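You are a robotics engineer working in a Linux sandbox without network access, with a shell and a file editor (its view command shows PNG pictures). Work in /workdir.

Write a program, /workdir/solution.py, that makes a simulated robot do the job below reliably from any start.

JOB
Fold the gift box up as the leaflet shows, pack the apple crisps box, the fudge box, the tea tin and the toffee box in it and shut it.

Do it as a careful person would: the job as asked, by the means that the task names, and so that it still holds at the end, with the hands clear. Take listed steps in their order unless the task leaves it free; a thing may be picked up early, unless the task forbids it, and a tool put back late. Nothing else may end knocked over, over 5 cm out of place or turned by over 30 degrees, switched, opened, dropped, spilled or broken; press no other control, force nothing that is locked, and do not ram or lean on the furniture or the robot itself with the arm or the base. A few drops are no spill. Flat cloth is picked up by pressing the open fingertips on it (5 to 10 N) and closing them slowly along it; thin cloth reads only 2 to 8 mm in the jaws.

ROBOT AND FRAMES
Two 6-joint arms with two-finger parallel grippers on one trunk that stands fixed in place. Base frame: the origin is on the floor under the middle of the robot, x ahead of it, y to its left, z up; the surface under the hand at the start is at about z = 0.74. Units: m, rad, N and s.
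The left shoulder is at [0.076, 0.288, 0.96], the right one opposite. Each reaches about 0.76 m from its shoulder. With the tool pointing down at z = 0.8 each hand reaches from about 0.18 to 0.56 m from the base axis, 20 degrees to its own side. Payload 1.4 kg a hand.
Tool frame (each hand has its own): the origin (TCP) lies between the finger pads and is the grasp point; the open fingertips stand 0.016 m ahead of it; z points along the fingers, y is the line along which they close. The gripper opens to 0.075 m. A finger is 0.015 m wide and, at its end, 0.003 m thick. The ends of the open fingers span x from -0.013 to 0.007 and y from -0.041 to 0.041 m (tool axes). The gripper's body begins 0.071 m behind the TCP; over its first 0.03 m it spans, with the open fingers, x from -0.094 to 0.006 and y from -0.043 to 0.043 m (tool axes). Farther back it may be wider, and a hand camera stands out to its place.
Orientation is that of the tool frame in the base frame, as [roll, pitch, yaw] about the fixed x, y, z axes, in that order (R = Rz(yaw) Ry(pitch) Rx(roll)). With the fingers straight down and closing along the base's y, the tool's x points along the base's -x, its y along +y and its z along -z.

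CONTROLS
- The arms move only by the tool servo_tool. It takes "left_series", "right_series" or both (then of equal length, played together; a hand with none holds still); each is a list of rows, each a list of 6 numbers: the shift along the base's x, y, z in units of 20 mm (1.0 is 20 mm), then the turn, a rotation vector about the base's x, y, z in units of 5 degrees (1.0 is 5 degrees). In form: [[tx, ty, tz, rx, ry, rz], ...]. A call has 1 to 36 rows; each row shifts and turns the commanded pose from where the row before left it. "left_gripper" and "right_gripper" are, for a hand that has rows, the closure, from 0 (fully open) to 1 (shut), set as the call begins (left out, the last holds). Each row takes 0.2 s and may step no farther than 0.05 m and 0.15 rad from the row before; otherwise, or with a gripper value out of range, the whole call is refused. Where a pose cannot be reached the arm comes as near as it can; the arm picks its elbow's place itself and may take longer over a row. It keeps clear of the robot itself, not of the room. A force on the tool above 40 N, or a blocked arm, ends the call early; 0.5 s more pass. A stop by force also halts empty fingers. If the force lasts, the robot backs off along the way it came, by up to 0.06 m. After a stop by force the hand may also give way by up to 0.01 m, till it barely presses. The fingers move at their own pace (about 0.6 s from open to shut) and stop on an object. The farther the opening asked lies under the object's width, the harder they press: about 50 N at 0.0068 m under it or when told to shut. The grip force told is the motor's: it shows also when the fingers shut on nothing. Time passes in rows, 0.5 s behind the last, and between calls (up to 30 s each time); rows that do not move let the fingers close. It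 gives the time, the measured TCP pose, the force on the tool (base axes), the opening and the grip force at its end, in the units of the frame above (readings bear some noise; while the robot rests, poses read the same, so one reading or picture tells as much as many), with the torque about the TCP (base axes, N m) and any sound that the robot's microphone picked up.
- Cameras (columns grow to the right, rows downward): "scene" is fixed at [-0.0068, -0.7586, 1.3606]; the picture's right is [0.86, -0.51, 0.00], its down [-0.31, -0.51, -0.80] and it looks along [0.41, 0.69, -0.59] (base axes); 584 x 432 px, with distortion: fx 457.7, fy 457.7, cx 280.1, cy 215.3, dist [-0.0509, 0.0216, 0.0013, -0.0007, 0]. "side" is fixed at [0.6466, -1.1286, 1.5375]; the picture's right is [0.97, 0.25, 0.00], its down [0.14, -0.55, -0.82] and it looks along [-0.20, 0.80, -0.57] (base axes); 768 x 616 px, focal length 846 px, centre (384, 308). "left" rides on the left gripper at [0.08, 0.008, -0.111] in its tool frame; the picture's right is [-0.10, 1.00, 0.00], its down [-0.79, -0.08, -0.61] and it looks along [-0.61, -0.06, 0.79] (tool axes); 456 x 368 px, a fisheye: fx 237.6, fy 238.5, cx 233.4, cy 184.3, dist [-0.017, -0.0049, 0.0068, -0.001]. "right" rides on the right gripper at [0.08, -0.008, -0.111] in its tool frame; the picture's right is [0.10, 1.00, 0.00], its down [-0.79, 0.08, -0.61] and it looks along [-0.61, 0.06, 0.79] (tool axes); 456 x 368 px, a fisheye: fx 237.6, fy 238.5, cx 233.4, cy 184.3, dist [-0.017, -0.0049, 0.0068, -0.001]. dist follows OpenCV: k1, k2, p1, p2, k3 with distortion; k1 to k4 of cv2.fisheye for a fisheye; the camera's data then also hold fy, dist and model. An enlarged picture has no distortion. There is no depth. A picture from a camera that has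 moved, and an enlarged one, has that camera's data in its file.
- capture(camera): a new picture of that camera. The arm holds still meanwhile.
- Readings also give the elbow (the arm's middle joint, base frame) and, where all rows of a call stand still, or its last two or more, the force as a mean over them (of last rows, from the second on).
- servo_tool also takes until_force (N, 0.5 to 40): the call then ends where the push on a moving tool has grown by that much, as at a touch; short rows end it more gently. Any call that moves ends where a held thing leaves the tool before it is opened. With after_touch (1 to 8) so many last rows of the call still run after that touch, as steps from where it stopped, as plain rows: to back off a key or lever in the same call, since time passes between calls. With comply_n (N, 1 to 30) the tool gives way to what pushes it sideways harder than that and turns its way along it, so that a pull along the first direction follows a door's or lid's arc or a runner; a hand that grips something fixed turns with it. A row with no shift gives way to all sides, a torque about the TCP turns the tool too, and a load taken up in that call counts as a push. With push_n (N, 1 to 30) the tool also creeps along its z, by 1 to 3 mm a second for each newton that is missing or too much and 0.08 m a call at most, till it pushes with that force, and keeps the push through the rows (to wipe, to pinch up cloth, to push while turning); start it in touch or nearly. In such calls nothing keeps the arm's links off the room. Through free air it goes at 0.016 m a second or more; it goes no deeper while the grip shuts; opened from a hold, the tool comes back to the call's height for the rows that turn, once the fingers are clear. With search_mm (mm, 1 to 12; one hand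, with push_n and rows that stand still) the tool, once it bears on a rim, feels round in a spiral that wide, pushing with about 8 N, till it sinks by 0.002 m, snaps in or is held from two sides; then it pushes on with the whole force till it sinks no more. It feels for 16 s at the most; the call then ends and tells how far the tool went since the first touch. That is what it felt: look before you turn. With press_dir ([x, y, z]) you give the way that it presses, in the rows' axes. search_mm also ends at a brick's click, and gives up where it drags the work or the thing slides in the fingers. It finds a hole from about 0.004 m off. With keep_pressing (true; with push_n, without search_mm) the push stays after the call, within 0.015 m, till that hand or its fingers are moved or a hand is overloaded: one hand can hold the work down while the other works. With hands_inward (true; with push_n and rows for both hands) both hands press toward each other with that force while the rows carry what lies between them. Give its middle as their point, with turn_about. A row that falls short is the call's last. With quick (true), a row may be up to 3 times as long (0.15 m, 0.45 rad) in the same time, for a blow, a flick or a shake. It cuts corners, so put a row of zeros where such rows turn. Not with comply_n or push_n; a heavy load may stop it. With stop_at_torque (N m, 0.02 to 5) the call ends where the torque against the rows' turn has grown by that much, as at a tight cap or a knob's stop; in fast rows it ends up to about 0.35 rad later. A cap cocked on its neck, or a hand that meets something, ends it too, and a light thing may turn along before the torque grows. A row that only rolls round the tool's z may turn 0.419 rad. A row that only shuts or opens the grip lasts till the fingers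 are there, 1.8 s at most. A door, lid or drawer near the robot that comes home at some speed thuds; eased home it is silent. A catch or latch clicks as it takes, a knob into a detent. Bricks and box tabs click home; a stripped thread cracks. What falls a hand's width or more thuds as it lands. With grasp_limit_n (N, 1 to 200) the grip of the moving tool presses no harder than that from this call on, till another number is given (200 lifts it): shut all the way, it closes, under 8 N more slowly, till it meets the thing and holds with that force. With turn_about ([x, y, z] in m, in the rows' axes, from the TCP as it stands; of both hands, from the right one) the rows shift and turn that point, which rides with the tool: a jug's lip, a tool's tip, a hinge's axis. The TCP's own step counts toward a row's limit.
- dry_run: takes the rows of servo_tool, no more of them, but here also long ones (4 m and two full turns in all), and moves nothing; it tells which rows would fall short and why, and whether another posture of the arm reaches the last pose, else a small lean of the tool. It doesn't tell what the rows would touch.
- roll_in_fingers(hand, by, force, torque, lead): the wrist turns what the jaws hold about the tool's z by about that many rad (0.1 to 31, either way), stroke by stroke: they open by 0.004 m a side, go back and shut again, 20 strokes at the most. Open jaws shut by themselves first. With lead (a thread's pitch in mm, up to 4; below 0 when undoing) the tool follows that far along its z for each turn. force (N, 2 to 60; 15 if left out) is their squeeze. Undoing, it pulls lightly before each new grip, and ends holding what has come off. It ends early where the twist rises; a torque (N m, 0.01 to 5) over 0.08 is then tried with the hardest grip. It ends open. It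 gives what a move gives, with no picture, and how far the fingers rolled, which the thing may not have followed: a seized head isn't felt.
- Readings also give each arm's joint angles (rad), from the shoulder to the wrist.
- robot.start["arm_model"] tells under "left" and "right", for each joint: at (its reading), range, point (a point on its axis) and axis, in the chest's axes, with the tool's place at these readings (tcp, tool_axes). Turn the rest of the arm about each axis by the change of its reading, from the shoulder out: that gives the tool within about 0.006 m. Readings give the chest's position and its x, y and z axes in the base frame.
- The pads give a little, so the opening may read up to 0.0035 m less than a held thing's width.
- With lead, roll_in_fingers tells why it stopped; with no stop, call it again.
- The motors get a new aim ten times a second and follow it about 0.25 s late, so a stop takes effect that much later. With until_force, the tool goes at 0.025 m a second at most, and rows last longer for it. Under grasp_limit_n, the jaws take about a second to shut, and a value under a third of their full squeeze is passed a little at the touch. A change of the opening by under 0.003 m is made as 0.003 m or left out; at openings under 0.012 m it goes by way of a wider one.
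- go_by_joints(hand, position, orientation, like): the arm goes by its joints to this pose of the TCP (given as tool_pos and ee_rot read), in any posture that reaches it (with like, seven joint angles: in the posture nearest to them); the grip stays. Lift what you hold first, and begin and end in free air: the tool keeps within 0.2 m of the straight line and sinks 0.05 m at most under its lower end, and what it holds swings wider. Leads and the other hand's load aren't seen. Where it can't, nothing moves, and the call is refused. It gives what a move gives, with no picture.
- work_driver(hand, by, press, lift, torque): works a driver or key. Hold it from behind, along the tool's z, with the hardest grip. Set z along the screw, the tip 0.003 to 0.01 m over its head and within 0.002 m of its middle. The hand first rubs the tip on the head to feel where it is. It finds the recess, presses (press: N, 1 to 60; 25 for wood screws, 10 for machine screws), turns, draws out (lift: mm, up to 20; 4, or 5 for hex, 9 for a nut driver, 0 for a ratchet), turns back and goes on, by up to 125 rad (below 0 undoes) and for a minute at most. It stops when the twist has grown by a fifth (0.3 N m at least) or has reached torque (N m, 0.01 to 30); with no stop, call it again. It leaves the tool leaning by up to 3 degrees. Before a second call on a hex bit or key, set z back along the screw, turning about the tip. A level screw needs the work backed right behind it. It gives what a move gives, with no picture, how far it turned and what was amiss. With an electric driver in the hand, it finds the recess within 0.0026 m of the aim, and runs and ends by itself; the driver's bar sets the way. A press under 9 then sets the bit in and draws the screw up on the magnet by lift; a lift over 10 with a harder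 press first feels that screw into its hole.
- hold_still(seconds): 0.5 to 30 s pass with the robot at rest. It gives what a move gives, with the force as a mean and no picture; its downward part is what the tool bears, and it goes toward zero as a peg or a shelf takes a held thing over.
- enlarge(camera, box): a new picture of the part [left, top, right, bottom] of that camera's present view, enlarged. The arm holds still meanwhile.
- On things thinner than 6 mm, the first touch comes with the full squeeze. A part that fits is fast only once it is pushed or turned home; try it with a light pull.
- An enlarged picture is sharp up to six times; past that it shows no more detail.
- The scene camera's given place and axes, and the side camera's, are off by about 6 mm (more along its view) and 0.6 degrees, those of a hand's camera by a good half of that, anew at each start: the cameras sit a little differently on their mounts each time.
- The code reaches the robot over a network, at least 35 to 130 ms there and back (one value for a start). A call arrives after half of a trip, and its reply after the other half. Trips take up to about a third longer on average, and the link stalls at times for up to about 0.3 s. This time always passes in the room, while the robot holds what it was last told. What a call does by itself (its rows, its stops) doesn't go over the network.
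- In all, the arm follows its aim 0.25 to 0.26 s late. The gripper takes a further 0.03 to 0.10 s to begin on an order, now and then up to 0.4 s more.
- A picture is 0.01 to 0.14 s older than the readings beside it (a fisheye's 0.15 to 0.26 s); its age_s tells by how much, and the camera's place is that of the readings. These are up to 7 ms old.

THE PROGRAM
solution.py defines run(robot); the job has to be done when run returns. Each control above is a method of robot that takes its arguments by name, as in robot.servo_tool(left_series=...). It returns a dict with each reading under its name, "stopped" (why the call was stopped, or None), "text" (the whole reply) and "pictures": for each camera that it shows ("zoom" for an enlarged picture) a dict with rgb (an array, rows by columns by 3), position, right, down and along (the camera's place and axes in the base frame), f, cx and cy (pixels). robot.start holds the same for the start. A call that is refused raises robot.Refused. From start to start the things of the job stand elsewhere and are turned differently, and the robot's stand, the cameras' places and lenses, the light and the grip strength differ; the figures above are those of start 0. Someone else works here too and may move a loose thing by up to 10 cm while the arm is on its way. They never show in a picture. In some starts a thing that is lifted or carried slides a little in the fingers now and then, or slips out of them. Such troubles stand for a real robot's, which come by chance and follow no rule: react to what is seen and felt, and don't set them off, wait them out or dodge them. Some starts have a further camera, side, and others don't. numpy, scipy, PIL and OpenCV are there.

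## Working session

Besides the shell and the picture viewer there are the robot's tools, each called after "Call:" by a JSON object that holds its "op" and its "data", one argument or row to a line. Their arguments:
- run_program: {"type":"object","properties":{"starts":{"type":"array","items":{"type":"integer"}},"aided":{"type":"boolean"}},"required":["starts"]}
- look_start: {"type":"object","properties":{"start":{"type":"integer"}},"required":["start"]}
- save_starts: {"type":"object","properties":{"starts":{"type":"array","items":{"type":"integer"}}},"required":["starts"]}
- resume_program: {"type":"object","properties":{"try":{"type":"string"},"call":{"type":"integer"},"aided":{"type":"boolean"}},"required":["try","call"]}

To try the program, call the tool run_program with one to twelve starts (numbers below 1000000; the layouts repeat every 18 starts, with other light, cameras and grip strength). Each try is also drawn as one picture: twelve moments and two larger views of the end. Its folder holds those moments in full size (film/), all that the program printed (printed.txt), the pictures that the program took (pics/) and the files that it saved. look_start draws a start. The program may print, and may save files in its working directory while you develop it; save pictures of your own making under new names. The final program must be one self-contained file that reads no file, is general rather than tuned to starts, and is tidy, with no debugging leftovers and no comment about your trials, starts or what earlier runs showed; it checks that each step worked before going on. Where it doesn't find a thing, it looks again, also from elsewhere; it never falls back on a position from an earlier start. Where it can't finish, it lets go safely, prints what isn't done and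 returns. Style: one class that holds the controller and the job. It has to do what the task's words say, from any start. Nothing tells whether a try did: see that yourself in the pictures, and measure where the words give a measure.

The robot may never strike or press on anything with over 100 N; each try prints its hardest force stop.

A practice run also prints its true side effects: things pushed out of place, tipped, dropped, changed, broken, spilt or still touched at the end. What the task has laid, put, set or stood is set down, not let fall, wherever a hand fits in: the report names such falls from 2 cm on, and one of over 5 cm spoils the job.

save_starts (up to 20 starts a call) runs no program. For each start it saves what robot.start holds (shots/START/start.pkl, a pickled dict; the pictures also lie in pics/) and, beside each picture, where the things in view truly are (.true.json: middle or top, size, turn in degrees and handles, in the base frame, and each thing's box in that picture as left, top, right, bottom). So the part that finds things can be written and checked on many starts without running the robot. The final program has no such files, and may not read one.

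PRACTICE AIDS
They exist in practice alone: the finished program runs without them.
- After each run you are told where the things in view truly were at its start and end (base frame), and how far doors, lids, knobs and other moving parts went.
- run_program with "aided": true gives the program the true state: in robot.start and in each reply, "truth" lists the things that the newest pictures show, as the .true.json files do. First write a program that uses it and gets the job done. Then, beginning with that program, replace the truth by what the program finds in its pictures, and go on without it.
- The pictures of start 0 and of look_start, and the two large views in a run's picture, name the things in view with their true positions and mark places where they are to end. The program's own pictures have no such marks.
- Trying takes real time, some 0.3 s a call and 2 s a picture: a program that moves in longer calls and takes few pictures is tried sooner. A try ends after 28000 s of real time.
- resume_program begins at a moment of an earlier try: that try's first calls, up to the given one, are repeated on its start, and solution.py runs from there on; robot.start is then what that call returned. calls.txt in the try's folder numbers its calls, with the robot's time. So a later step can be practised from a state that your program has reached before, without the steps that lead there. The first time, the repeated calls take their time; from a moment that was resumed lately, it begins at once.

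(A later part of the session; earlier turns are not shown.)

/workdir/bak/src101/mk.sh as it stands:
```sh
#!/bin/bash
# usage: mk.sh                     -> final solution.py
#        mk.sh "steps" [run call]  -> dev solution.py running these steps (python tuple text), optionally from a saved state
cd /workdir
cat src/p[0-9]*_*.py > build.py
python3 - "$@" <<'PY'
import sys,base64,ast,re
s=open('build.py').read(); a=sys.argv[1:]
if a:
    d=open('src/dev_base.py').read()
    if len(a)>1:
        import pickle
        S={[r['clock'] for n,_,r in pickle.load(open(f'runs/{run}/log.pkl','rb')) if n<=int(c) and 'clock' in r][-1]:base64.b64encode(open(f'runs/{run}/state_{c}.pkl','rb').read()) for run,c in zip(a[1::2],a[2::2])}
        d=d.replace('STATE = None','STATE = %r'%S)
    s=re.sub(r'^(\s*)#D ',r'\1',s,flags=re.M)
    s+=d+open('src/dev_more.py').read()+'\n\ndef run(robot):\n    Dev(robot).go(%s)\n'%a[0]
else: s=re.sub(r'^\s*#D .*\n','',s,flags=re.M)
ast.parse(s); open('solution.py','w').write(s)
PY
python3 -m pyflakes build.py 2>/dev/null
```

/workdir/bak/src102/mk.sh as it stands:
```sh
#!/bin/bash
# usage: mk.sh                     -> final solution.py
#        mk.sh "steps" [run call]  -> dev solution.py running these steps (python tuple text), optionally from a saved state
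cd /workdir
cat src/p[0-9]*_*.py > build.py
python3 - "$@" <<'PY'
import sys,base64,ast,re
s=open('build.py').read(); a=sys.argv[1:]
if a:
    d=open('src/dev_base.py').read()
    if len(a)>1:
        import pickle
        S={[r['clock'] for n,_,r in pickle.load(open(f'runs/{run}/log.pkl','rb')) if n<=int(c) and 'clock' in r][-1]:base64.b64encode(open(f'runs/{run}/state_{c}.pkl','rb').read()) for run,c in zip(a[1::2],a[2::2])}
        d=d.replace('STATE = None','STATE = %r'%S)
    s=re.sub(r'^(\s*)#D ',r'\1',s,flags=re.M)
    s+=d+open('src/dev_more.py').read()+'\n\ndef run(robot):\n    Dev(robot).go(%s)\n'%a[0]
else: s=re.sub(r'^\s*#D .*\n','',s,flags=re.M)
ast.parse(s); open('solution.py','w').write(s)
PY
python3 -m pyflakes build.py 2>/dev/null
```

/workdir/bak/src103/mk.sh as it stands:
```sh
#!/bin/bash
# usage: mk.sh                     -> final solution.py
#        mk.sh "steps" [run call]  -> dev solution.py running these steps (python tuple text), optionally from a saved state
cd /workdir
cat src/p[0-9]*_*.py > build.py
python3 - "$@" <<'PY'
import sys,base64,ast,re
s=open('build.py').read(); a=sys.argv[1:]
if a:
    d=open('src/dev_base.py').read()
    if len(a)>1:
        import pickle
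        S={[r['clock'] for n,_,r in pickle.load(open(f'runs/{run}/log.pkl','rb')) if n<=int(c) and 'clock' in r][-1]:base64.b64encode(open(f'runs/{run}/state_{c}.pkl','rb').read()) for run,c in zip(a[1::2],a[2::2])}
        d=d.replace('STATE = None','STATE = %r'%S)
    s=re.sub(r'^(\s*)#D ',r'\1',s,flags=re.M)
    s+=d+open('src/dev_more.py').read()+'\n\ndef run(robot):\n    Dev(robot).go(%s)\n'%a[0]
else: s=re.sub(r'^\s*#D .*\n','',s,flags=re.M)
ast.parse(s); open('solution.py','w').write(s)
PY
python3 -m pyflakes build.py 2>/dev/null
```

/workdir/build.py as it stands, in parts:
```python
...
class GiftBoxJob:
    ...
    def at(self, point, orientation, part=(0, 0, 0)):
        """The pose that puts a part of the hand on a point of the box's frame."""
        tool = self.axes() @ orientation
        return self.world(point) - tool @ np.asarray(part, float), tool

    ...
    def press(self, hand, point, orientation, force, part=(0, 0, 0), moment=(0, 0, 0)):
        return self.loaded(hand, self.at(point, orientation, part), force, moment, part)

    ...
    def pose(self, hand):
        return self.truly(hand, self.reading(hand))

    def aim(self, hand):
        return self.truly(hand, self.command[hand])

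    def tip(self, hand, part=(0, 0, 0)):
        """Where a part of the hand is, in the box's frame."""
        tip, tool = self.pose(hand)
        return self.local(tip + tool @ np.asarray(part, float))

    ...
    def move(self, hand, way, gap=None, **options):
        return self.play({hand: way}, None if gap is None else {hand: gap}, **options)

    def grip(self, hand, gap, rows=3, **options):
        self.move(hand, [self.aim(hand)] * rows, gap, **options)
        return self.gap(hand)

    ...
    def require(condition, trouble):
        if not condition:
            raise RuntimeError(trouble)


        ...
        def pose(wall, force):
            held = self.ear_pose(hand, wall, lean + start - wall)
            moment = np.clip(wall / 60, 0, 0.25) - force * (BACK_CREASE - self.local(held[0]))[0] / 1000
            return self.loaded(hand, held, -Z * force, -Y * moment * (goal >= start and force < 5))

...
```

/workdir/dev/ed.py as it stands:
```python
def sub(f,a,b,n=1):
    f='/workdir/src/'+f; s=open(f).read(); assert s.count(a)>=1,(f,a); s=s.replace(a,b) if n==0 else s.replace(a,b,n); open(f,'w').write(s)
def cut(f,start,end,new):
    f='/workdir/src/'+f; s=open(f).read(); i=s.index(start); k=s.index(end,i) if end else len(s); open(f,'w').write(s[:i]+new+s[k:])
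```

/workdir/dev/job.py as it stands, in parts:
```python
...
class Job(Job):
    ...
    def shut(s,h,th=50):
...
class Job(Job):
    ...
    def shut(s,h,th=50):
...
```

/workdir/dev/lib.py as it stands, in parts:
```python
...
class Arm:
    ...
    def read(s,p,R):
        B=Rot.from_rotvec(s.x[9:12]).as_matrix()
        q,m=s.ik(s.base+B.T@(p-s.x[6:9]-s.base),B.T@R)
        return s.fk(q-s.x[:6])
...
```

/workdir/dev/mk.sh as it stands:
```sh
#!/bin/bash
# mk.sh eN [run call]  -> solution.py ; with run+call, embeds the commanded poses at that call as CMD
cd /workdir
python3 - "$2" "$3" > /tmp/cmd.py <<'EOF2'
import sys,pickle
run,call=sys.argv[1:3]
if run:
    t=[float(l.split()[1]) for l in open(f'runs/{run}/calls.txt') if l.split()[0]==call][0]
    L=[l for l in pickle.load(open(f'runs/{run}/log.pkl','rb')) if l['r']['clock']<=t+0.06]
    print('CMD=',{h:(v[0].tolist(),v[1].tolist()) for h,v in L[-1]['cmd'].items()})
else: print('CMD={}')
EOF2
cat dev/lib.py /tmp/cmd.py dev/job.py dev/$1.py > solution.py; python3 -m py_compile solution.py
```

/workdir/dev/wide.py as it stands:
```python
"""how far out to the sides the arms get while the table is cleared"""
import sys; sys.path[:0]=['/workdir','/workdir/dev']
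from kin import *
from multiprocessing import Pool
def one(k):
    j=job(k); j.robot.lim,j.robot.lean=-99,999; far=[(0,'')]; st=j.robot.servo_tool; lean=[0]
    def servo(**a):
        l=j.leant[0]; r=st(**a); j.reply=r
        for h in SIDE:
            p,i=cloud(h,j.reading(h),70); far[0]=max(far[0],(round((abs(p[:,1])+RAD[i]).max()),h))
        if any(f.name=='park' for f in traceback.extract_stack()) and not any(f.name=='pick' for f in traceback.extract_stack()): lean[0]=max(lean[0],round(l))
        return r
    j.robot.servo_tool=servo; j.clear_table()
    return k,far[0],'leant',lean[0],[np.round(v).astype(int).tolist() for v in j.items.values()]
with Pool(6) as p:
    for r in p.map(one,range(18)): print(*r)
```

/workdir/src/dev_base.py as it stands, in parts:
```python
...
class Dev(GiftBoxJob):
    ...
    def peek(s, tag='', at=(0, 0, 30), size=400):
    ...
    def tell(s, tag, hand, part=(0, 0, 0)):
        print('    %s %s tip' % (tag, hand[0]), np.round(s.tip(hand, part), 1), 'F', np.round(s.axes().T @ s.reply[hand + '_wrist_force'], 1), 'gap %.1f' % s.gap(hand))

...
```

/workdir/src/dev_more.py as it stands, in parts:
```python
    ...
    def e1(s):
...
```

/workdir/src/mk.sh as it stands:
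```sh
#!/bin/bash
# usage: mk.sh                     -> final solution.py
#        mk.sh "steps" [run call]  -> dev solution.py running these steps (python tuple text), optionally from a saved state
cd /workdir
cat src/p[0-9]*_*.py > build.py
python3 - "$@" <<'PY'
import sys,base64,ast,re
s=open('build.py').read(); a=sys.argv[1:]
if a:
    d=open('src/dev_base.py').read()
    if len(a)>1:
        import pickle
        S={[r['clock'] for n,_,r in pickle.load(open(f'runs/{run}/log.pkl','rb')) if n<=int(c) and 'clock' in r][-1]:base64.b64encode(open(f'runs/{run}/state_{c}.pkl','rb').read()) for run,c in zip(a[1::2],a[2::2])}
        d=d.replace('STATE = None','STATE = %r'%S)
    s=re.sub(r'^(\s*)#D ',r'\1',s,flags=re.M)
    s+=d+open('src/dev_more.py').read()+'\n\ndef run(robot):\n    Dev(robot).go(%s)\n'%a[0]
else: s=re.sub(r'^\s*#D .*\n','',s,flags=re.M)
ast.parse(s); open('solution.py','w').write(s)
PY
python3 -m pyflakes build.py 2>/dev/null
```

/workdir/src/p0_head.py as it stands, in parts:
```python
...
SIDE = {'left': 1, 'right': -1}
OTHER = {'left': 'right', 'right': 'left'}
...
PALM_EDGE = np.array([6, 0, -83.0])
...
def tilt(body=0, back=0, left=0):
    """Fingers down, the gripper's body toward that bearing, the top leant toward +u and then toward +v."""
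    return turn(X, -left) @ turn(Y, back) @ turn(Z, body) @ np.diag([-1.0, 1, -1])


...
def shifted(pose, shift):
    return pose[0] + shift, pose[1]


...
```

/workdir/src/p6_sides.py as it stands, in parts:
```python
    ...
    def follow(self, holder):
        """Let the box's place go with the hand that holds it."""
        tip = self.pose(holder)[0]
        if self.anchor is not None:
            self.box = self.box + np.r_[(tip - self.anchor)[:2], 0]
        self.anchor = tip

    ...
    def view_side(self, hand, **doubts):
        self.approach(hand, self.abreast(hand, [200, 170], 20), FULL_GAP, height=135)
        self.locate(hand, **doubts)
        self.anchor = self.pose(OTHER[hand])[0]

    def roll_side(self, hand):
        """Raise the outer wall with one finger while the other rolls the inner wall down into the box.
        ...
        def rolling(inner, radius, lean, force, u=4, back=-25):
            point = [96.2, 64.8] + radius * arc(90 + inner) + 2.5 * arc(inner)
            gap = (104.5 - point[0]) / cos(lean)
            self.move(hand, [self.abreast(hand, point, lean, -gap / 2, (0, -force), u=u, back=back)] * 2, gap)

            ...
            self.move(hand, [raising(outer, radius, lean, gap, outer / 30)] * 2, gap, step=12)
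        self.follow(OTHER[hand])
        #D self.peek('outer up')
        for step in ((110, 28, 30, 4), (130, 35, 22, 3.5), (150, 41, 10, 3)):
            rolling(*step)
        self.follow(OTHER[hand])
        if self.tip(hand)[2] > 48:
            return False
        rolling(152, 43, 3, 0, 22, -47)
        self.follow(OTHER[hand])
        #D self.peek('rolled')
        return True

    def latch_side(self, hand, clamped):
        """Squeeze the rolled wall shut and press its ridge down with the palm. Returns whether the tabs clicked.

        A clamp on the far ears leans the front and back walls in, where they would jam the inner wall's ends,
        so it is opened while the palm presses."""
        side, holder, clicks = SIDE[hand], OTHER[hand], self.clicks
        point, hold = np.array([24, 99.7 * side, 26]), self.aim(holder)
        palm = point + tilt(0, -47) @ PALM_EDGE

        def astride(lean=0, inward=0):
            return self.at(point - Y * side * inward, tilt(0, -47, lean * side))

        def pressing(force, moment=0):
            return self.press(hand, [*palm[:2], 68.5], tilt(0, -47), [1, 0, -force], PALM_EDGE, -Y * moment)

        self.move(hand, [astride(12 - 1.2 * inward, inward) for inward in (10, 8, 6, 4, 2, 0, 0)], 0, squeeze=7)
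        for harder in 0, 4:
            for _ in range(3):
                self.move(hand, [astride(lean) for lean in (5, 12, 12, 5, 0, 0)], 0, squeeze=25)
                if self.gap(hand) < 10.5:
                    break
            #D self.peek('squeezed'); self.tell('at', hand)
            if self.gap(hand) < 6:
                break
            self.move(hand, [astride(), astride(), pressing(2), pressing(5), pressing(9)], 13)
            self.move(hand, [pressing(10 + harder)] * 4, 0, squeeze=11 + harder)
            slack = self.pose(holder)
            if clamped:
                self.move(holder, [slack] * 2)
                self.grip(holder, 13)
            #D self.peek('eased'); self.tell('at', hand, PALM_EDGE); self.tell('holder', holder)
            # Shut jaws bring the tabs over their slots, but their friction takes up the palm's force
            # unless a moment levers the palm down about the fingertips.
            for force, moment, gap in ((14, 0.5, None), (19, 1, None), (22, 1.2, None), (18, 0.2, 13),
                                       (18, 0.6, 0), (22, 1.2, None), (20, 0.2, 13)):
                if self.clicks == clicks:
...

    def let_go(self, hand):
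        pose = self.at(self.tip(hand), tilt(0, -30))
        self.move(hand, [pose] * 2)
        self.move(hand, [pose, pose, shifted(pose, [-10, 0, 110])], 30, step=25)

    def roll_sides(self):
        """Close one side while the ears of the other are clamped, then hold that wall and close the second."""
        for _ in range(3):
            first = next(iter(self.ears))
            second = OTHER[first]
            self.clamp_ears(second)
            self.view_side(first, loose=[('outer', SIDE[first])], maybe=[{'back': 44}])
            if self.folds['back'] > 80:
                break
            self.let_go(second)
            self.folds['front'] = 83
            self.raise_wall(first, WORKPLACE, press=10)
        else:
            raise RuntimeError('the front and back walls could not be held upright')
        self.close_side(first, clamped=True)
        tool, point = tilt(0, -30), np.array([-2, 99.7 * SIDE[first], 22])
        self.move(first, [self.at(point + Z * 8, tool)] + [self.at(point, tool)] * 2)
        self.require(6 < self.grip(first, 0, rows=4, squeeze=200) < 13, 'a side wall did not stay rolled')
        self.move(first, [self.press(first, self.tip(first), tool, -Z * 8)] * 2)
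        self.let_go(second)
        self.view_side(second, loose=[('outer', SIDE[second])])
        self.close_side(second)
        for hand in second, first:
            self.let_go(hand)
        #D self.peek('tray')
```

```bash
cd /workdir; grep -n "def approach" -A32 src/p*.py | sed 's/^[^ ]*py[-:][0-9]*[-:]//'; cat src/p8_run.py; cat src/dev_more.py
```

```text
    def approach(self, hand, pose, gap=None, height=90):
        """Go up, across above the height, and down to a pose in free air."""
        self.travel(hand, self.raised(self.aim(hand), height), self.raised(pose, height), pose, gap=gap)

    def rest(self, hand, height=90):
        self.approach(hand, (np.array([310, 370 * SIDE[hand], 190.0]), tilt()), height=height)

    def survey(self):
        """Find the blank, calibrate both arms and the cameras against it, and find the items."""
        views = [self.view(*shot) for shot in self.robot.start['pictures'].items()]
        self.box = self.search(views, np.arange(-48, 49, 3))
        for hand in SIDE:
            self.rest(hand)
        for _ in range(3):
            views = []
            for hand, side in SIDE.items():
                for body, back, left, height, u in CALIBRATION_POSES:
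                    tool = tilt(body * side, back, left * side)
                    target = np.clip(self.world([u, 0, 0]), [0, -80, 0], [440, 80, 0])
                    tip = np.maximum(target + tool[:, 2] * height / tool[2, 2], [270, -np.inf, 0])
                    self.travel(hand, (tip, tool), gap=FULL_GAP)
                    views.append(self.look(hand))
                self.rest(hand)
            views = [view for view in views + [self.look('scene')] if self.resect(view)]
            if len(views) > 18 and np.percentile(self.adjust(views), 85) < 4.5:
                break
            self.box = self.search([self.look(camera) for camera in ('scene', *SIDE)], np.arange(-60, 61, 3))
        else:
            raise RuntimeError('the blank was not found')
        self.first_place = self.box.copy()
        for name in ITEMS:
            if self.sight(name, views) > 0.1:
                self.scout(name)

    # ---------------------------------------------------------------- the job

    def withdraw(self):
        """Set down an item that is still held, open both hands and lift them clear."""
        for hand in SIDE:
            try:
                if 30 < self.gap(hand) < 60 and self.reply[hand + '_grip_force'] > 2:
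                    tip, tool = self.pose(hand)
                    self.move(hand, [(tip * [1, 1, 0] + Z * 12, tool)], step=10)
                self.move(hand, [self.pose(hand)] * 3, min(self.gap(hand) + 20, FULL_GAP))
                self.move(hand, [self.raised(self.aim(hand), 150)])
            except self.robot.Refused as refusal:
                print('The %s hand could not be drawn back: %s' % (hand, refusal))

    def run(self):
        steps = [('find the blank and the items', self.survey),
                 ('set the items aside', self.clear_table),
                 ('fold the back ears', self.back_ears),
                 ('fold the back wall', self.back_wall),
                 ('fold the front wall', self.front_wall),
                 ('fold the front ears', self.front_ears),
                 ('crease the side walls', self.prepare_sides),
                 ('roll and latch the side walls', self.roll_sides),
                 ('pack the items', self.pack_items),
                 ('shut the lid', self.shut_lid)]
        for index, (_, step) in enumerate(steps):
            try:
                step()
            except (RuntimeError, self.robot.Refused) as trouble:
                self.withdraw()
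                print('Stopped: %s. Not done: %s.' % (trouble, ', '.join(what for what, _ in steps[index:])))
                return
        print('The box is folded, packed and shut.')


def run(robot):
    GiftBoxJob(robot).run()

    def eyeshot(s, tag, hand='right', part=(0, 0, 0), w=45):
        v = s.look(hand)
        tip, tool = s.pose(hand)
        x, y = s.project(v, s.eye(v), tip + tool @ np.asarray(part, float))
        r = s.robot.enlarge(camera=hand, box=[int(x - w), int(y - w * .8), int(x + w), int(y + w * .8)])
        print('  [%d] eye %s' % (s.robot.n, tag), s.angles(s.truth()))
        s.tell('pad', hand, part)
        cv2.imwrite('eye_%03d.jpg' % s.robot.n, list(r['pictures'].values())[0]['rgb'][..., ::-1])

    def e1(s):
        s.hold('left', [16, 2, 4], tilt(-55, 9, 35), (-8, 0, -23), look=False)
        s.approach('right', shifted(s.at_front(0, 72), Z * 125), FULL_GAP, height=110)
        s.locate('right')
        push = lambda *a, **k: s.at_front(*a, **k, v=-34)
        part = fingertip(tilt(105, -10, -25), -X, 40) + 5 * X
        s.move('right', [shifted(push(0, 71), Z * 12)] * 2, 40, step=25)
        s.move('right', [push(2, 71)] + [push(0, 71, down=4)] * 2 + [push(0, 62, f, down=3) for f in (3, 6, 9, 12, 15, 15)])
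        s.tell('edge', 'right', part)
        for a0 in range(0, 72, 8):
            s.move('right', [push(a, 62, np.interp(a, [20, 70], [15, 9]), min(a / 4, 3)) for a in (a0 + 4, a0 + 8)], step=6)
            s.tell('a%d' % (a0 + 8), 'right', part)
        s.peek('up')
        s.move('right', [push(68, 62), push(55, 85)], step=12)
        s.folds['front'] = 36
        s.unhold('left')
        s.front_wall()

    def x_roll(s):
        first = next(iter(s.ears)); second = OTHER[first]
        s.clamp_ears(second)
        s.view_side(first, loose=[('outer', SIDE[first])], maybe=[{'back': 44}])
        print('ROLL', s.roll_side(first)); s.peek('rolled')
        s.first = first

    def x_latch(s):
        print('LATCH', s.latch_side(s.first, True))
```

```bash
cd /workdir; python3 - <<'EOF'
s=open('src/p6_sides.py').read()
a=s.index("        rolling(152, 43, 3, 0, 22, -47)")
b=s.index("    def let_go(self, hand):")
new='''        rolling(152, 43, 3, 0, 22, -47)
        self.follow(OTHER[hand])
        #D self.peek('rolled')
        self.move(hand, [self.astride(hand, 12 - 1.2 * inward, inward) for inward in (10, 8, 6, 4, 2, 0, 0)],
                  0, squeeze=7)
        return True

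    def astride(self, hand, lean=0, inward=0):
        """The jaws round a rolled side wall, with the palm just over its ridge."""
        return self.at([24, (99.7 - inward) * SIDE[hand], 26], tilt(0, -47, lean * SIDE[hand]))

    def on_ridge(self, hand, force, moment=0):
        """The palm pressing on the ridge of a rolled side wall."""
        palm = [24, 99.7 * SIDE[hand], 0] + tilt(0, -47) @ PALM_EDGE
        return self.press(hand, [*palm[:2], 68.5], tilt(0, -47), [1, 0, -force], PALM_EDGE, -Y * moment)

    def squeeze_side(self, hand):
        """Rock the rolled wall shut between the jaws. Returns whether they have both of its layers."""
        for _ in range(3):
            self.move(hand, [self.astride(hand, lean) for lean in (5, 12, 12, 5, 0, 0)], 0, squeeze=25)
            if self.gap(hand) < 10.5:
                break
        #D self.peek('squeezed'); self.tell('at', hand)
        return self.gap(hand) > 6

    def latch_side(self, hand, clicks, harder, clamped):
        """Press the ridge down with the palm until more than so many clicks have been heard.

        A clamp on the far ears leans the front and back walls in, where they would jam the inner wall's ends,
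        so it is opened once the palm presses."""
        self.move(hand, [self.astride(hand)] * 2 + [self.on_ridge(hand, force) for force in (2, 5, 9)], 13)
        self.move(hand, [self.on_ridge(hand, 10 + harder)] * 4, 0, squeeze=11 + harder)
        if clamped:
            self.move(OTHER[hand], [self.pose(OTHER[hand])] * 2)
            self.grip(OTHER[hand], 13)
        #D self.peek('eased'); self.tell('at', hand, PALM_EDGE)
        # Shut jaws bring the tabs over their slots, but their friction takes up the palm's force
        # unless a moment levers the palm down about the fingertips.
        for force, moment, gap in ((14, 0.5, None), (19, 1, None), (22, 1.2, None), (18, 0.2, 13),
                                   (18, 0.6, 0), (22, 1.2, None), (20, 0.2, 13)):
            #D if clamped and self.feeble: force, moment = min(force, 12), min(moment, 0.3)
            if self.clicks == clicks:
                self.move(hand, [self.on_ridge(hand, force + harder, moment)] * 4, gap, squeeze=11 + harder)
                #D self.peek('pressed %d' % force); self.tell('at', hand, PALM_EDGE)
        return self.clicks > clicks

    def leave_side(self, hand):
        """Let go of a side wall that has not latched, and see how far it springs open."""
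        self.move(hand, [self.pose(hand)] * 3, 30, squeeze=200)
        self.move(hand, [shifted(self.aim(hand), [-20, 0, 110])], 44, step=20)
        self.follow(OTHER[hand])
        self.view_side(hand, maybe=[self.side_folds(hand, *angles) for angles in (ROLLED, (52, 43, 58), (50, 55, 3))])

    @staticmethod
    def side_folds(hand, outer, ridge, inner):
        return {('outer', SIDE[hand]): outer, ('ridge', SIDE[hand]): ridge, ('inner', SIDE[hand]): inner}

    def close_side(self, hand, clamped=False):
        """Roll a side wall and latch it. Returns whether its tabs clicked.

        Once a clamp has been opened only this wall keeps the ears in place, so without a click it is held shut."""
        clicks = self.clicks
        for _ in range(4):
            for harder in (0, 4) if self.roll_side(hand) else ():
                if not self.squeeze_side(hand):
                    break
                self.folds.update(self.side_folds(hand, *ROLLED))
                if self.latch_side(hand, clicks, harder, clamped):
                    self.move(hand, [self.on_ridge(hand, force) for force in (8, 8, 8, 13, 18, 18)], 14)
                    self.move(hand, [self.astride(hand)] * 3)
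                    self.grip(hand, 30, rows=2, squeeze=200)
                    #D self.peek('latched %s' % (self.clicks - clicks))
                    return True
                if clamped:
                    self.move(hand, [self.on_ridge(hand, force) for force in (12, 16, 16, 16, 12, 12)], 0, squeeze=200)
                    #D self.peek('held shut')
                    return False
                self.move(hand, [self.astride(hand)] * 3)
            self.leave_side(hand)
        raise RuntimeError('the tabs of a side wall did not click')

    def hold_side(self, hand):
        """Pinch a latched side wall to keep the box still."""
        tool, point = tilt(0, -30), np.array([-2, 99.7 * SIDE[hand], 22])
        self.move(hand, [self.at(point + Z * 8, tool)] + [self.at(point, tool)] * 2)
        self.require(6 < self.grip(hand, 0, rows=4, squeeze=200) < 13, 'a side wall did not stay rolled')
        self.move(hand, [self.press(hand, self.tip(hand), tool, -Z * 8)] * 2)

'''
s=s[:a]+new+s[b:]
a=s.index("        self.close_side(first, clamped=True)")
s=s[:a]+'''        clicks = self.clicks
        latched = self.close_side(first, clamped=True)
        if latched:
            self.hold_side(first)
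        self.let_go(second)
        self.view_side(second, loose=[('outer', SIDE[second])])
        self.close_side(second)
        if not latched:
            self.hold_side(second)
            self.leave_side(first)
            if self.clicks < clicks + TABS:
                self.close_side(first)
        for hand in second, first:
            self.let_go(hand)
        #D self.peek('tray')
'''
s=s.replace('''"""Close one side while the ears of the other are clamped, then hold that wall and close the second."""''',
'''"""Close one side while the ears of the other are clamped, then hold that wall and close the second.

        A first side that has not latched is done again when the second keeps the front and back walls upright."""''')
open('src/p6_sides.py','w').write(s)
EOF
grep -n "^[A-Z_]* = " src/p0_head.py | head -50; grep -n "def locate" -A34 src/p*.py | sed 's/^[^ ]*py[-:][0-9]*[-:]//'
```

```text
18:SIDE = {'left': 1, 'right': -1}
19:OTHER = {'left': 'right', 'right': 'left'}
22:TABLE = np.array([0, 0, 740.0])
23:TCP_TO_TIP = 16.0
24:FULL_GAP = 75.0
25:SHOULDER = {hand: np.array([60, 300.0 * side, 220]) for hand, side in SIDE.items()}
27:WRIST = np.array([-44.4, 0, -182.0])
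28:PALM_EDGE = np.array([6, 0, -83.0])
29:HULL = np.array([[x, y * side, z] for side in (-1, 1) for x, y, z in
31:JOINT_LOW = np.array([-2.58, -1.535, 0.0, -1.294, -1.535, -2.059])
32:JOINT_HIGH = np.array([2.58, 2.059, 2.81, 1.776, 1.535, 2.059])
33:JOINT_STIFFNESS = np.array([80, 80, 80, 10, 10, 10.0])
35:ARM_ERRORS = np.array([0.02, 0.02, 0.02, 0.05, 0.05, 0.05, 12, 12, 6, 0.01, 0.01, 0.01,
37:SCENE_ERRORS = np.array([6, 6, 6, 0.008, 0.008, 0.008])
39:CALIBRATION_POSES = (
46:CARD = 3.0
47:PANELS = {
66:ACROSS = ('floor', 'front', 'back', 'lid', 'flap')
67:FRONT_CREASE = np.array([-61.5, 0, 1.5])
68:BACK_CREASE = np.array([61.5, 0, 1.5])
69:LID_CREASE = np.array([61.5, 0, 64.7])
70:SIDE_CREASE = np.array([103, 1.5])
73:WORKPLACE = np.array([415.0, 0, 0])
76:ITEMS = {
82:ITEM_SQUEEZE = 5
83:CUBE = np.array([[x, y, z] for x in (-0.5, 0.5) for y in (-0.5, 0.5) for z in (0, 1)])
    def locate(self, *cameras, loose=(), maybe=()):
        """Find the box anew, and the angles of the loose folds, from where these cameras now are.

        Other states that the folds may be in are tried as well."""
        def best(boxes):
            starts = [{**self.folds, **{key: self.folds.get(key, 0) + more for key in loose}}
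                      for more in ((0, -14, 14, -28) if loose else (0,))] + [{**self.folds, **state} for state in maybe]
            return max((self.align(views, box, start, [10, 10, 4], [1, 0.003], loose)
                        for box in boxes for start in starts), key=lambda trial: trial[3])

        views = [self.look(camera) for camera in cameras]
        fit = best([self.box])
        if fit[3] < 85:
            views += [self.look(camera) for camera in ('scene', *SIDE) if camera not in cameras]
            fit = best([self.box, self.search(views, self.box[2] + np.arange(-30, 31, 3))])
            self.require(fit[3] > 70, 'the box was lost from view')
        #D self.report(views, fit, loose)
        self.box, self.folds = fit[:2]

    def sight(self, name, views):
        """Note where an item shows best in these pictures. Returns the misfit."""
        place, misfit = min((self.spot(view, name) for view in views), key=lambda found: found[1])
        if misfit < 0.14:
            self.items[name] = place
        return misfit

    def scout(self, name):
        """Look for an item all over the table, from one place after another."""
        views = [self.look('scene')]
        for hand, side in SIDE.items():
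            for x, y, body, back, left in ((330, 380, 0, 0, 0), (450, 380, 0, -30, 0), (360, 280, -75, -10, 25)):
                if self.sight(name, views) > 0.08:
                    pose = np.array([x, y * side, 230.0]), tilt(body * side, back, left * side)
                    self.approach(hand, pose, FULL_GAP)
                    views.append(self.look(hand))
```

```bash
cd /workdir; sed -n 44,76p src/p0_head.py; python3 - <<'EOF'
import sys; sys.path[:0]=['/workdir/dev']
from ed import *
sub('src/p0_head.py',"WORKPLACE = np.array([415.0, 0, 0])\n","WORKPLACE = np.array([415.0, 0, 0])\nROLLED = 90, 85, 95  # the folds of a finished side wall: outer wall, ridge, inner wall\nTABS = 4\n")
s=open('src/dev_more.py').read()
a=s.index("    def e1(s):")
s=s[:a]+'''    feeble = False

    def weaken(s):
        s.feeble = True
'''
open('src/dev_more.py','w').write(s)
EOF
bash src/mk.sh; python3 dev/kin.py 10,8 roll_sides 2>&1 | tail -20; python3 dev/wide.py
```

```text
# The blank's left half: name -> (parent, point of the crease, axis that folds it up, outline).
CARD = 3.0
PANELS = {
    'floor': (None, None, None, [(-61.5, 0), (-61.5, 103), (61.5, 103), (61.5, 0)]),
    'front': ('floor', (-61.5, 0), Y, [(-113.5, 0), (-116.5, 7), (-123.5, 10), (-123.5, 100), (-61.5, 100),
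                                       (-61.5, 0)]),
    'back': ('floor', (61.5, 0), -Y, [(61.5, 0), (61.5, 100), (124.7, 100), (124.7, 0)]),
    'lid': ('back', (124.7, 0), -Y, [(124.7, 0), (124.7, 92.5), (244.1, 92.5), (244.1, 0)]),
    'flap': ('lid', (244.1, 0), -Y, [(244.1, 0), (244.1, 87), (280, 87), (294, 81), (300, 67), (300, 0)]),
    'wing': ('lid', (0, 92.5), X, [(127, 92.5), (130, 104), (138, 118), (155, 133), (178, 146), (218, 146),
                                   (235.5, 92.5)]),
    'front ear': ('front', (0, 100), X, [(-121.5, 100), (-120, 133), (-105.5, 156.5), (-68, 156.5), (-65, 153),
                                         (-65, 100)]),
    'back ear': ('back', (0, 100), X, [(121.5, 100), (120, 133), (105.5, 156.5), (68, 156.5), (65, 153),
                                       (65, 100)]),
    'outer': ('floor', (0, 103), X, [(-62.5, 103), (-62.5, 166.3), (62.5, 166.3), (62.5, 103)]),
    'ridge': ('outer', (0, 166.3), X, [(-58, 166.3), (-58, 173.1), (58, 173.1), (58, 166.3)]),
    'inner': ('ridge', (0, 173.1), X, [(-58, 173.1), (-55.7, 233.5), (-44, 233.5), (-42, 237), (-22, 237),
                                       (-20, 233.5), (20, 233.5), (22, 237), (42, 237), (44, 233.5),
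                                       (55.7, 233.5), (58, 173.1)]),
}
ACROSS = ('floor', 'front', 'back', 'lid', 'flap')
FRONT_CREASE = np.array([-61.5, 0, 1.5])
BACK_CREASE = np.array([61.5, 0, 1.5])
LID_CREASE = np.array([61.5, 0, 64.7])
SIDE_CREASE = np.array([103, 1.5])
EAR_CREASE, EAR_LENGTH, WALL_HEIGHT, LID_LENGTH = 100.0, 57.0, 63.3, 119.4
# Where the box is brought to, so that both hands reach its side walls: x, y and heading.
WORKPLACE = np.array([415.0, 0, 0])

# In packing order: name -> (length, width and height; range of hue in degrees; least saturation).
ITEMS = {
#### start 10 [ 450. -113.    1.]
  lid (-3, 'left', 'J5', 13) prepare_sides:1209 crease_side:1189
  lid (-3, 'left', 'J5', 0) prepare_sides:1209 crease_side:1192
  lid (-2, 'left', 'J5', 4) prepare_sides:1209 crease_side:1196
  lid (-2, 'left', 'J5', 0) prepare_sides:1209 crease_side:1198
  lid (-3, 'right', 'J5', 13) prepare_sides:1209 crease_side:1189
  lid (-3, 'right', 'J5', 0) prepare_sides:1209 crease_side:1192
  lid (-2, 'right', 'J5', 4) prepare_sides:1209 crease_side:1196
  lid (-2, 'right', 'J5', 0) prepare_sides:1209 crease_side:1198
Traceback (most recent call last):
  File "/workdir/dev/kin.py", line 68, in <module>
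    getattr(j,st)()
    ~~~~~~~~~~~~~^^
  File "/workdir/build.py", line 1381, in roll_sides
    latched = self.close_side(first, clamped=True)
  File "/workdir/build.py", line 1337, in close_side
    self.folds.update(self.side_folds(hand, *ROLLED))
                                             ^^^^^^
NameError: name 'ROLLED' is not defined
0 (553, 'left') leant 0 [[300, 445, 125], [405, 445, -55], [338, -477, -158], [450, -445, 55]]
1 (532, 'right') leant 0 [[522, 425, -43], [300, 445, -55], [300, -445, -125], [405, -445, 55]]
2 (610, 'right') leant 0 [[300, 445, -55], [405, 445, -55], [405, -445, 55], [300, -445, 55]]
3 (637, 'right') leant 6 [[449, 445, 125], [344, 445, -55], [344, -475, 55], [434, -475, 55]]
4 (600, 'right') leant 1 [[366, 445, -55], [471, 445, -55], [366, -445, 55], [471, -445, 30]]
5 (552, 'left') leant 0 [[300, 445, -55], [405, 445, -55], [420, -559, -13], [300, -445, -125]]
6 (560, 'right') leant 6 [[433, 445, -55], [328, 445, -55], [433, -445, 55], [328, -445, 55]]
7 (552, 'left') leant 0 [[315, 445, -5], [420, 445, -55], [300, -445, 55], [405, -445, 55]]
8 (553, 'left') leant 0 [[300, 445, -55], [405, 445, -55], [405, -445, 55], [300, -445, -125]]
9 (598, 'left') leant 0 [[381, 445, -55], [486, 445, -30], [486, -445, 55], [381, -445, 55]]
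10 (571, 'left') leant 12 [[495, 445, -55], [390, 445, -55], [390, -445, 55], [495, -475, -125]]
11 (562, 'right') leant 0 [[300, 445, -55], [405, 445, -55], [402, -431, -115], [300, -475, -125]]
12 (532, 'right') leant 0 [[405, 445, -55], [300, 445, 125], [300, -445, -125], [405, -445, 55]]
13 (616, 'right') leant 0 [[448, 445, 125], [343, 445, -55], [448, -475, 55], [343, -445, 55]]
14 (560, 'right') leant 0 [[300, 445, 125], [405, 445, -55], [405, -445, 55], [300, -445, -125]]
15 (586, 'left') leant 4 [[472, 475, 125], [367, 445, -55], [367, -445, 55], [472, -445, 55]]
16 (560, 'right') leant 0 [[405, 445, -55], [300, 445, 125], [405, -445, 55], [300, -445, 55]]
17 (532, 'right') leant 0 [[312, 455, -164], [420, 445, -55], [405, -445, 55], [300, -445, -125]]Traceback (most recent call last):
  File "<stdin>", line 3, in <module>
  File "/workdir/dev/ed.py", line 2, in sub
    f='/workdir/src/'+f; s=open(f).read(); assert s.count(a)>=1,(f,a); s=s.replace(a,b) if n==0 else s.replace(a,b,n); open(f,'w').write(s)
                           ~~~~^^^
FileNotFoundError: [Errno 2] No such file or directory: '/workdir/src/src/p0_head.py'
```

```bash
cd /workdir; python3 - <<'EOF'
import sys; sys.path[:0]=['/workdir/dev']
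from ed import *
sub('p0_head.py',"WORKPLACE = np.array([415.0, 0, 0])\n","WORKPLACE = np.array([415.0, 0, 0])\nROLLED = 90, 85, 95  # the folds of a finished side wall: outer wall, ridge, inner wall\nTABS = 4\n")
s=open('src/dev_more.py').read()
a=s.index("    def e1(s):")
s=s[:a]+'''    feeble = False

    def weaken(s):
        s.feeble = True
'''
open('src/dev_more.py','w').write(s)
EOF
for w in 500 900; do sed -i -E "s/space \+ [0-9]+ \* strain/space + $w * strain/" src/p4_items.py; bash src/mk.sh; echo "== $w"; python3 dev/wide.py | awk '$5>0 || $2+0>590 || $1==9 {print}' ; done; python3 dev/kin.py 8 roll_sides 2>&1 | grep -v lid | tail
```

```text
== 500
3 (637, 'right') leant 6 [[449, 445, 125], [344, 445, -55], [344, -475, 55], [434, -475, 55]]
4 (600, 'right') leant 1 [[366, 445, -55], [471, 445, -55], [366, -445, 55], [471, -445, 30]]
6 (560, 'right') leant 6 [[433, 445, -55], [328, 445, -55], [433, -445, 55], [328, -445, 55]]
9 (598, 'left') leant 0 [[381, 445, -55], [486, 445, -30], [486, -445, 55], [381, -445, 55]]
10 (571, 'left') leant 12 [[495, 445, -55], [390, 445, -55], [390, -445, 55], [495, -475, -125]]
15 (586, 'left') leant 4 [[472, 475, 125], [367, 445, -55], [367, -445, 55], [472, -445, 55]]
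== 900
3 (637, 'right') leant 6 [[449, 445, 125], [344, 445, -55], [344, -475, 55], [434, -475, 55]]
4 (600, 'right') leant 1 [[366, 445, -55], [471, 445, -55], [366, -445, 55], [471, -445, 30]]
6 (560, 'right') leant 6 [[433, 445, -55], [328, 445, -55], [433, -445, 55], [328, -445, 55]]
9 (598, 'left') leant 0 [[381, 445, -55], [486, 445, -30], [486, -445, 55], [381, -445, 55]]
10 (571, 'left') leant 12 [[495, 445, -55], [390, 445, -55], [390, -445, 55], [495, -475, -125]]
15 (586, 'left') leant 4 [[472, 475, 125], [367, 445, -55], [367, -445, 55], [472, -445, 55]]
#### start 8 [264. -56.  14.]
== roll_sides 257 t=530 [415.   0.   0.]
```

```bash
cd /workdir; sed -i -E "s/space \+ [0-9]+ \* strain/space + 300 * strain/" src/p4_items.py; bash src/mk.sh; python3 dev/kin.py 10,3 clear_table 2>&1 | grep -v lid | tail -20; grep -n "" build.py | sed -n '/def park/,/def clear_table/p' | grep "self.travel\|self.move"
```

```text
#### start 10 [ 450. -113.    1.]
  leant 7 left clear_table:849 park:835
  leant 12 right clear_table:849 park:840
== clear_table 55 t=133 [ 450. -113.    1.]
#### start 3 [ 404. -202.   30.]
  leant 15 left clear_table:849 park:824 pick:788 approach:654
  leant 15 right clear_table:849 park:824 pick:788 approach:654
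== clear_table 54 t=120 [ 404. -202.   30.]
835:            self.travel(hand, shifted(pose, Z * 45))
837:                self.move(hand, [shifted(pose, Z * 10), shifted(pose, -Z), shifted(pose, -Z)])
840:            self.travel(hand, backed(self.aim(hand), 110), gap=FULL_GAP)
```

```bash
cd /workdir; bash src/mk.sh "'weaken','roll_sides'" 101_start10 414 101_start8 387
```

```text
(no output)
```

Call:
{"op": "resume_program", "data": {
  "try": "101_start10",
  "call": 414,
  "aided": true
}}

```text
start 10: the program ran to its end; ended at 905 s after 104 calls; force stops 0; side effects: gift box right side is still touched; gift box right inner is still touched; picture: runs/106_start10/film.png
truly, at the start (base frame, m): gift box middle [0.45, -0.113, 0.741], turned -89.0 degrees; apple crisps box middle [0.632, 0.336, 0.755], turned 84.0 degrees; gift box inside top [0.454, -0.113, 0.743], turned -89.0 degrees; fudge box middle [0.504, 0.205, 0.753], turned -9.0 degrees; tea tin middle [0.453, -0.414, 0.756], turned 147.0 degrees; toffee box middle [0.737, -0.493, 0.752], turned -46.0 degrees; gift box right inner wall middle [0.453, -0.317, 0.741], turned to 0.0 degrees (shut 90.0, open 0.0); gift box right wall top middle [0.452, -0.283, 0.741], turned to 0.0 degrees (shut 90.0, open 0.0); gift box right front ear middle [0.36, -0.242, 0.741], turned to -0.0 degrees (shut 90.0, open 0.0); gift box right outer wall middle [0.452, -0.248, 0.741], turned to 0.0 degrees (shut 90.0, open 0.0); gift box left inner wall middle [0.447, 0.091, 0.741], turned to 0.0 degrees (shut 90.0, open 0.0)
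truly, at the end (base frame, m): gift box middle [0.409, -0.009, 0.742], turned -90.0 degrees; apple crisps box middle [0.496, 0.468, 0.755], turned -54.0 degrees; gift box inside top [0.413, -0.009, 0.743], turned -90.0 degrees; fudge box middle [0.39, 0.436, 0.753], turned 126.0 degrees; tea tin middle [0.393, -0.444, 0.756], turned -126.0 degrees; toffee box middle [0.493, -0.479, 0.752], turned 56.0 degrees; gift box right inner wall middle [0.409, -0.106, 0.774], turned to 97.2 degrees (shut 90.0, open 0.0); gift box right outer wall middle [0.409, -0.112, 0.773], turned to 89.7 degrees (shut 90.0, open 0.0); gift box right front ear middle [0.375, -0.109, 0.771], turned to 89.6 degrees (shut 90.0, open 0.0); gift box right wall top middle [0.409, -0.109, 0.805], turned to 83.2 degrees (shut 90.0, open 0.0); gift box right back ear middle [0.445, -0.109, 0.774], turned to 89.5 degrees (shut 90.0, open 0.0); gift box front wall middle [0.348, -0.009, 0.773], turned to 90.7 degrees (shut 90.0, open 0.0); gift box right lid wing middle [0.482, -0.124, 0.865], turned to -1.4 degrees (shut 90.0, open 0.0); gift box back wall middle [0.473, -0.009, 0.773], turned to 85.5 degrees (shut 90.0, open 0.0); gift box tuck flap middle [0.49, -0.009, 0.951], turned to -0.0 degrees (shut 90.0, open 0.0); gift box lid middle [0.482, -0.009, 0.864], turned to -1.3 degrees (shut 90.0, open 0.0)
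truly, parts that move: gift box right inner wall turns from 90 (shut) to 0 (open) degrees: 0 at the start, 0 to 110.1 on the way, 97.2 at the end; gift box right wall top turns from 90 (shut) to 0 (open) degrees: 0 at the start, 0 to 89.5 on the way, 83.2 at the end; gift box right front ear turns from 90 (shut) to 0 (open) degrees: -0 at the start, -0 to 91.7 on the way, 89.6 at the end; gift box right outer wall turns from 90 (shut) to 0 (open) degrees: 0 at the start, 0 to 90.4 on the way, 89.7 at the end; gift box left inner wall turns from 90 (shut) to 0 (open) degrees: 0 at the start, 0 to 110.8 on the way, 104.1 at the end; gift box left back ear turns from 90 (shut) to 0 (open) degrees: 90.5 at the start, 89.5 to 90.7 on the way, 89.5 at the end; gift box left outer wall turns from 90 (shut) to 0 (open) degrees: 41.7 at the start, 41.6 to 90.3 on the way, 89.7 at the end; gift box left wall top turns from 90 (shut) to 0 (open) degrees: 41.3 at the start, 41.3 to 80.4 on the way, 75 at the end
.8 tilt 0 gaps 8.7 13.2
  [478] fit r n 265 406 -9 -0.6 moved 2 -5 -0.9 outer-1=44(1) | err -0.9 5.4 0.1 bw=83 fw=91 lbe=90 lfe=90 liw=107 low=90 lwt=73
  [482] funnel: lbe=90 lfe=90 liw=107 low=90 lwt=73 rbe=90 rfe=90 row=76 rwt=41 | err -1 5 0.1 tilt 0 gaps 8.7 57.9
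  [486] outer up: lbe=90 lfe=90 liw=107 low=90 lwt=73 rbe=90 rfe=90 riw=4 row=90 rwt=64 | err -1 5 0.1 tilt 0 gaps 8.7 41.7
  [491] rolled: lbe=90 lfe=90 liw=107 low=90 lwt=73 rbe=89 rfe=90 riw=62 row=89 rwt=90 | err 0 6 0.1 tilt 0 gaps 8.7 30.9
  [495] squeezed: lbe=90 lfe=90 liw=107 low=90 lwt=73 rbe=90 rfe=90 riw=110 row=90 rwt=70 | err 0 5 0.1 tilt 0 gaps 8.7 9.0
    at r tip [ 22.5 -95.7  29.9] F [-3.6 -2.3  4.5] gap 9.0
  [498] eased: lbe=90 lfe=90 liw=107 low=90 lwt=73 rbe=90 rfe=90 riw=102 row=90 rwt=78 | err 0 5 0.1 tilt 0 gaps 8.7 9.0
    at r tip [-42.1 -98.5  68.9] F [-1.7  0.3  9.7] gap 9.0
  [500] pressed 14: lbe=90 lfe=90 liw=107 low=90 lwt=73 rbe=90 rfe=90 riw=102 row=90 rwt=78 | err 0 5 0.1 tilt 0 gaps 8.7 9.0
    at r tip [-42.2 -98.5  68.5] F [-1.5 -0.4 13.1] gap 9.0
  [502] pressed 19: lbe=90 lfe=90 liw=107 low=90 lwt=73 rbe=90 rfe=90 riw=102 row=90 rwt=79 | err 0 5 0.1 tilt 0 gaps 8.7 9.0
    at r tip [-42.4 -98.9  68.2] F [-2.  -0.4 16.6] gap 9.0
  [504] pressed 22: lbe=90 lfe=90 liw=107 low=90 lwt=73 rbe=90 rfe=90 riw=100 row=90 rwt=80 | err 0 5 0.1 tilt 0 gaps 8.7 9.0
    at r tip [-42.6 -98.8  67.7] F [-1.1  1.  19.6] gap 9.0
  [506] pressed 18: lbe=90 lfe=90 liw=107 low=90 lwt=73 rbe=90 rfe=90 riw=98 row=90 rwt=81 | err 0 5 0.1 tilt 0 gaps 8.7 12.9
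    at r tip [-43.  -97.4  67.4] F [-2.5  1.1 15.2] gap 12.9
  [510] latched 2: lbe=90 lfe=90 liw=107 low=90 lwt=73 rbe=90 rfe=90 riw=96 row=90 rwt=83 | err 0 5 0.1 tilt 0 gaps 8.7 30.0
  !! call 516 servo_tool stopped in row 10 (left hand): the arm was blocked (arm near the other arm); the commanded pose is now the measured one []
ose, height), pose, gap=gap)
    ~~~~~~~~~~~^^^^^^^^^^^^^^^^^^^^^^^^^^^^^^^^^^^^^^^^^^^^^^^^^^^^^^^^^^^^^^^^^^^^^^^^^^^^^^^^^^^^^
  File "solution.py", line 375, in travel
    self.require(self.move(hand, way, gap, step=35), 'the %s hand met something on its way' % hand)
    ~~~~~~~~~~~~^^^^^^^^^^^^^^^^^^^^^^^^^^^^^^^^^^^^^^^^^^^^^^^^^^^^^^^^^^^^^^^^^^^^^^^^^^^^^^^^^^^
  File "solution.py", line 401, in require
    raise RuntimeError(trouble)
RuntimeError: the left hand met something on its way

  [518] failed: bw=86 fw=91 rbe=90 rfe=90 riw=97 row=90 rwt=83 | err 25 209 0.1 tilt 0 gaps 74.4 8.7
```

```bash
cd /workdir; grep -v "^    at" runs/106_start10/printed.txt | sed -E 's/ +/ /g' | cut -c1-170 | head -32; tail -12 runs/106_start10/calls.txt | tr '\n' ';'; ls runs/106_start10/*.jpg | tail -4
```

```text
== weaken call 414 t=774
 [417] fit r n 183 405 4 0.2 moved -1 -0 -0.5 | err -0.3 -0.1 -0.7 bw=92 lbe=90 lfe=91 low=42 lwt=41 rfe=91 rwt=38
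 [423] clamped: lbe=90 lfe=91 low=42 lwt=41 rbe=92 rfe=92 row=42 rwt=38 | err -0 -0 -0.7 tilt 0 gaps 2.4 2.7
 [433] walls upright: lfe=89 lwt=41 rbe=91 rfe=90 row=42 rwt=38 | err -2 -0 -0.7 tilt 0 gaps 21.9 2.4
 [436] fit l n 302 404 1 0.3 moved -1 -3 0.1 outer+1=38(0) | err -1.3 2.9 -0.8 bw=92 fw=92 rbe=90 rfe=90 row=42 rwt=38
 [440] funnel: lbe=91 lfe=89 liw=2 low=77 lwt=52 rbe=90 rfe=90 row=42 rwt=38 | err -1 2 -0.8 tilt 0 gaps 57.9 2.4
 [444] outer up: lbe=91 lfe=89 liw=8 llw=-4 low=82 lwt=69 rbe=90 rfe=90 row=42 rwt=38 | err 1 2 -1.8 tilt 0 gaps 42.0 2.4
 [449] rolled: lbe=90 lfe=90 liw=77 low=88 lwt=73 rbe=90 rfe=89 row=42 rwt=38 | err 2 1 -1.8 tilt 0 gaps 30.6 2.4
 [452] squeezed: lbe=90 lfe=90 liw=111 low=90 lwt=69 rbe=90 rfe=89 row=42 rwt=38 | err 1 1 -1.8 tilt 0 gaps 9.0 2.4
 [457] eased: lbe=90 lfe=90 liw=111 low=90 lwt=69 rbe=90 rfe=90 row=42 rwt=38 | err 2 1 -1.8 tilt 0 gaps 9.3 13.2
 [459] pressed 12: lbe=90 lfe=90 liw=111 low=90 lwt=69 rbe=90 rfe=90 row=42 rwt=38 | err 2 1 -1.8 tilt 0 gaps 9.3 13.2
 [461] pressed 12: lbe=90 lfe=90 liw=111 low=90 lwt=69 rbe=90 rfe=90 row=42 rwt=38 | err 2 1 -1.8 tilt 0 gaps 9.3 13.2
 [463] pressed 12: lbe=90 lfe=90 liw=111 low=90 lwt=69 rbe=90 rfe=90 row=42 rwt=38 | err 2 1 -1.8 tilt 0 gaps 9.3 13.2
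 [465] pressed 12: lbe=90 lfe=90 liw=108 low=90 lwt=69 rbe=90 rfe=90 row=42 rwt=38 | err 1 2 -0.8 tilt 0 gaps 11.7 13.2
 [467] pressed 12: lbe=90 lfe=90 liw=110 low=90 lwt=70 rbe=90 rfe=90 row=41 rwt=38 | err 1 2 -0.8 tilt 0 gaps 9.3 13.2
 [469] pressed 12: lbe=90 lfe=90 liw=110 low=90 lwt=70 rbe=90 rfe=90 row=41 rwt=38 | err 1 2 -0.8 tilt 0 gaps 9.3 13.2
 [471] pressed 12: lbe=90 lfe=90 liw=107 low=90 lwt=72 rbe=90 rfe=90 row=41 rwt=38 | err 1 2 -0.8 tilt 0 gaps 13.2 13.2
 [473] held shut: lbe=90 lfe=90 liw=107 low=90 lwt=73 rbe=90 rfe=90 row=41 rwt=38 | err 1 0 -1.8 tilt 0 gaps 8.7 13.2
 [478] fit r n 265 406 -9 -0.6 moved 2 -5 -0.9 outer-1=44(1) | err -0.9 5.4 0.1 bw=83 fw=91 lbe=90 lfe=90 liw=107 low=90 lwt=73
 [482] funnel: lbe=90 lfe=90 liw=107 low=90 lwt=73 rbe=90 rfe=90 row=76 rwt=41 | err -1 5 0.1 tilt 0 gaps 8.7 57.9
 [486] outer up: lbe=90 lfe=90 liw=107 low=90 lwt=73 rbe=90 rfe=90 riw=4 row=90 rwt=64 | err -1 5 0.1 tilt 0 gaps 8.7 41.7
 [491] rolled: lbe=90 lfe=90 liw=107 low=90 lwt=73 rbe=89 rfe=90 riw=62 row=89 rwt=90 | err 0 6 0.1 tilt 0 gaps 8.7 30.9
 [495] squeezed: lbe=90 lfe=90 liw=107 low=90 lwt=73 rbe=90 rfe=90 riw=110 row=90 rwt=70 | err 0 5 0.1 tilt 0 gaps 8.7 9.0
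 [498] eased: lbe=90 lfe=90 liw=107 low=90 lwt=73 rbe=90 rfe=90 riw=102 row=90 rwt=78 | err 0 5 0.1 tilt 0 gaps 8.7 9.0
 [500] pressed 14: lbe=90 lfe=90 liw=107 low=90 lwt=73 rbe=90 rfe=90 riw=102 row=90 rwt=78 | err 0 5 0.1 tilt 0 gaps 8.7 9.0
 [502] pressed 19: lbe=90 lfe=90 liw=107 low=90 lwt=73 rbe=90 rfe=90 riw=102 row=90 rwt=79 | err 0 5 0.1 tilt 0 gaps 8.7 9.0
 [504] pressed 22: lbe=90 lfe=90 liw=107 low=90 lwt=73 rbe=90 rfe=90 riw=100 row=90 rwt=80 | err 0 5 0.1 tilt 0 gaps 8.7 9.0
 [506] pressed 18: lbe=90 lfe=90 liw=107 low=90 lwt=73 rbe=90 rfe=90 riw=98 row=90 rwt=81 | err 0 5 0.1 tilt 0 gaps 8.7 12.9
 [510] latched 2: lbe=90 lfe=90 liw=107 low=90 lwt=73 rbe=90 rfe=90 riw=96 row=90 rwt=83 | err 0 5 0.1 tilt 0 gaps 8.7 30.0
 !! call 516 servo_tool stopped in row 10 (left hand): the arm was blocked (arm near the other arm); the commanded pose is now the measured one []
ose, height), pose, gap=gap)
 ~~~~~~~~~~~^^^^^^^^^^^^^^^^^^^^^^^^^^^^^^^^^^^^^^^^^^^^^^^^^^^^^^^^^^^^^^^^^^^^^^^^^^^^^^^^^^^^^
507 888.7 s servo_tool;508 890.9 s servo_tool;509 892.2 s servo_tool;510 892.3 s enlarge;511 893.9 s servo_tool;512 895.6 s servo_tool;513 897.1 s servo_tool;514 898.9 s servo_tool;515 900.7 s servo_tool;516 903.2 s servo_tool;517 904.4 s servo_tool;518 904.6 s enlarge;runs/106_start10/peek_504.jpg
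runs/106_start10/peek_506.jpg
runs/106_start10/peek_510.jpg
runs/106_start10/peek_518.jpg
```

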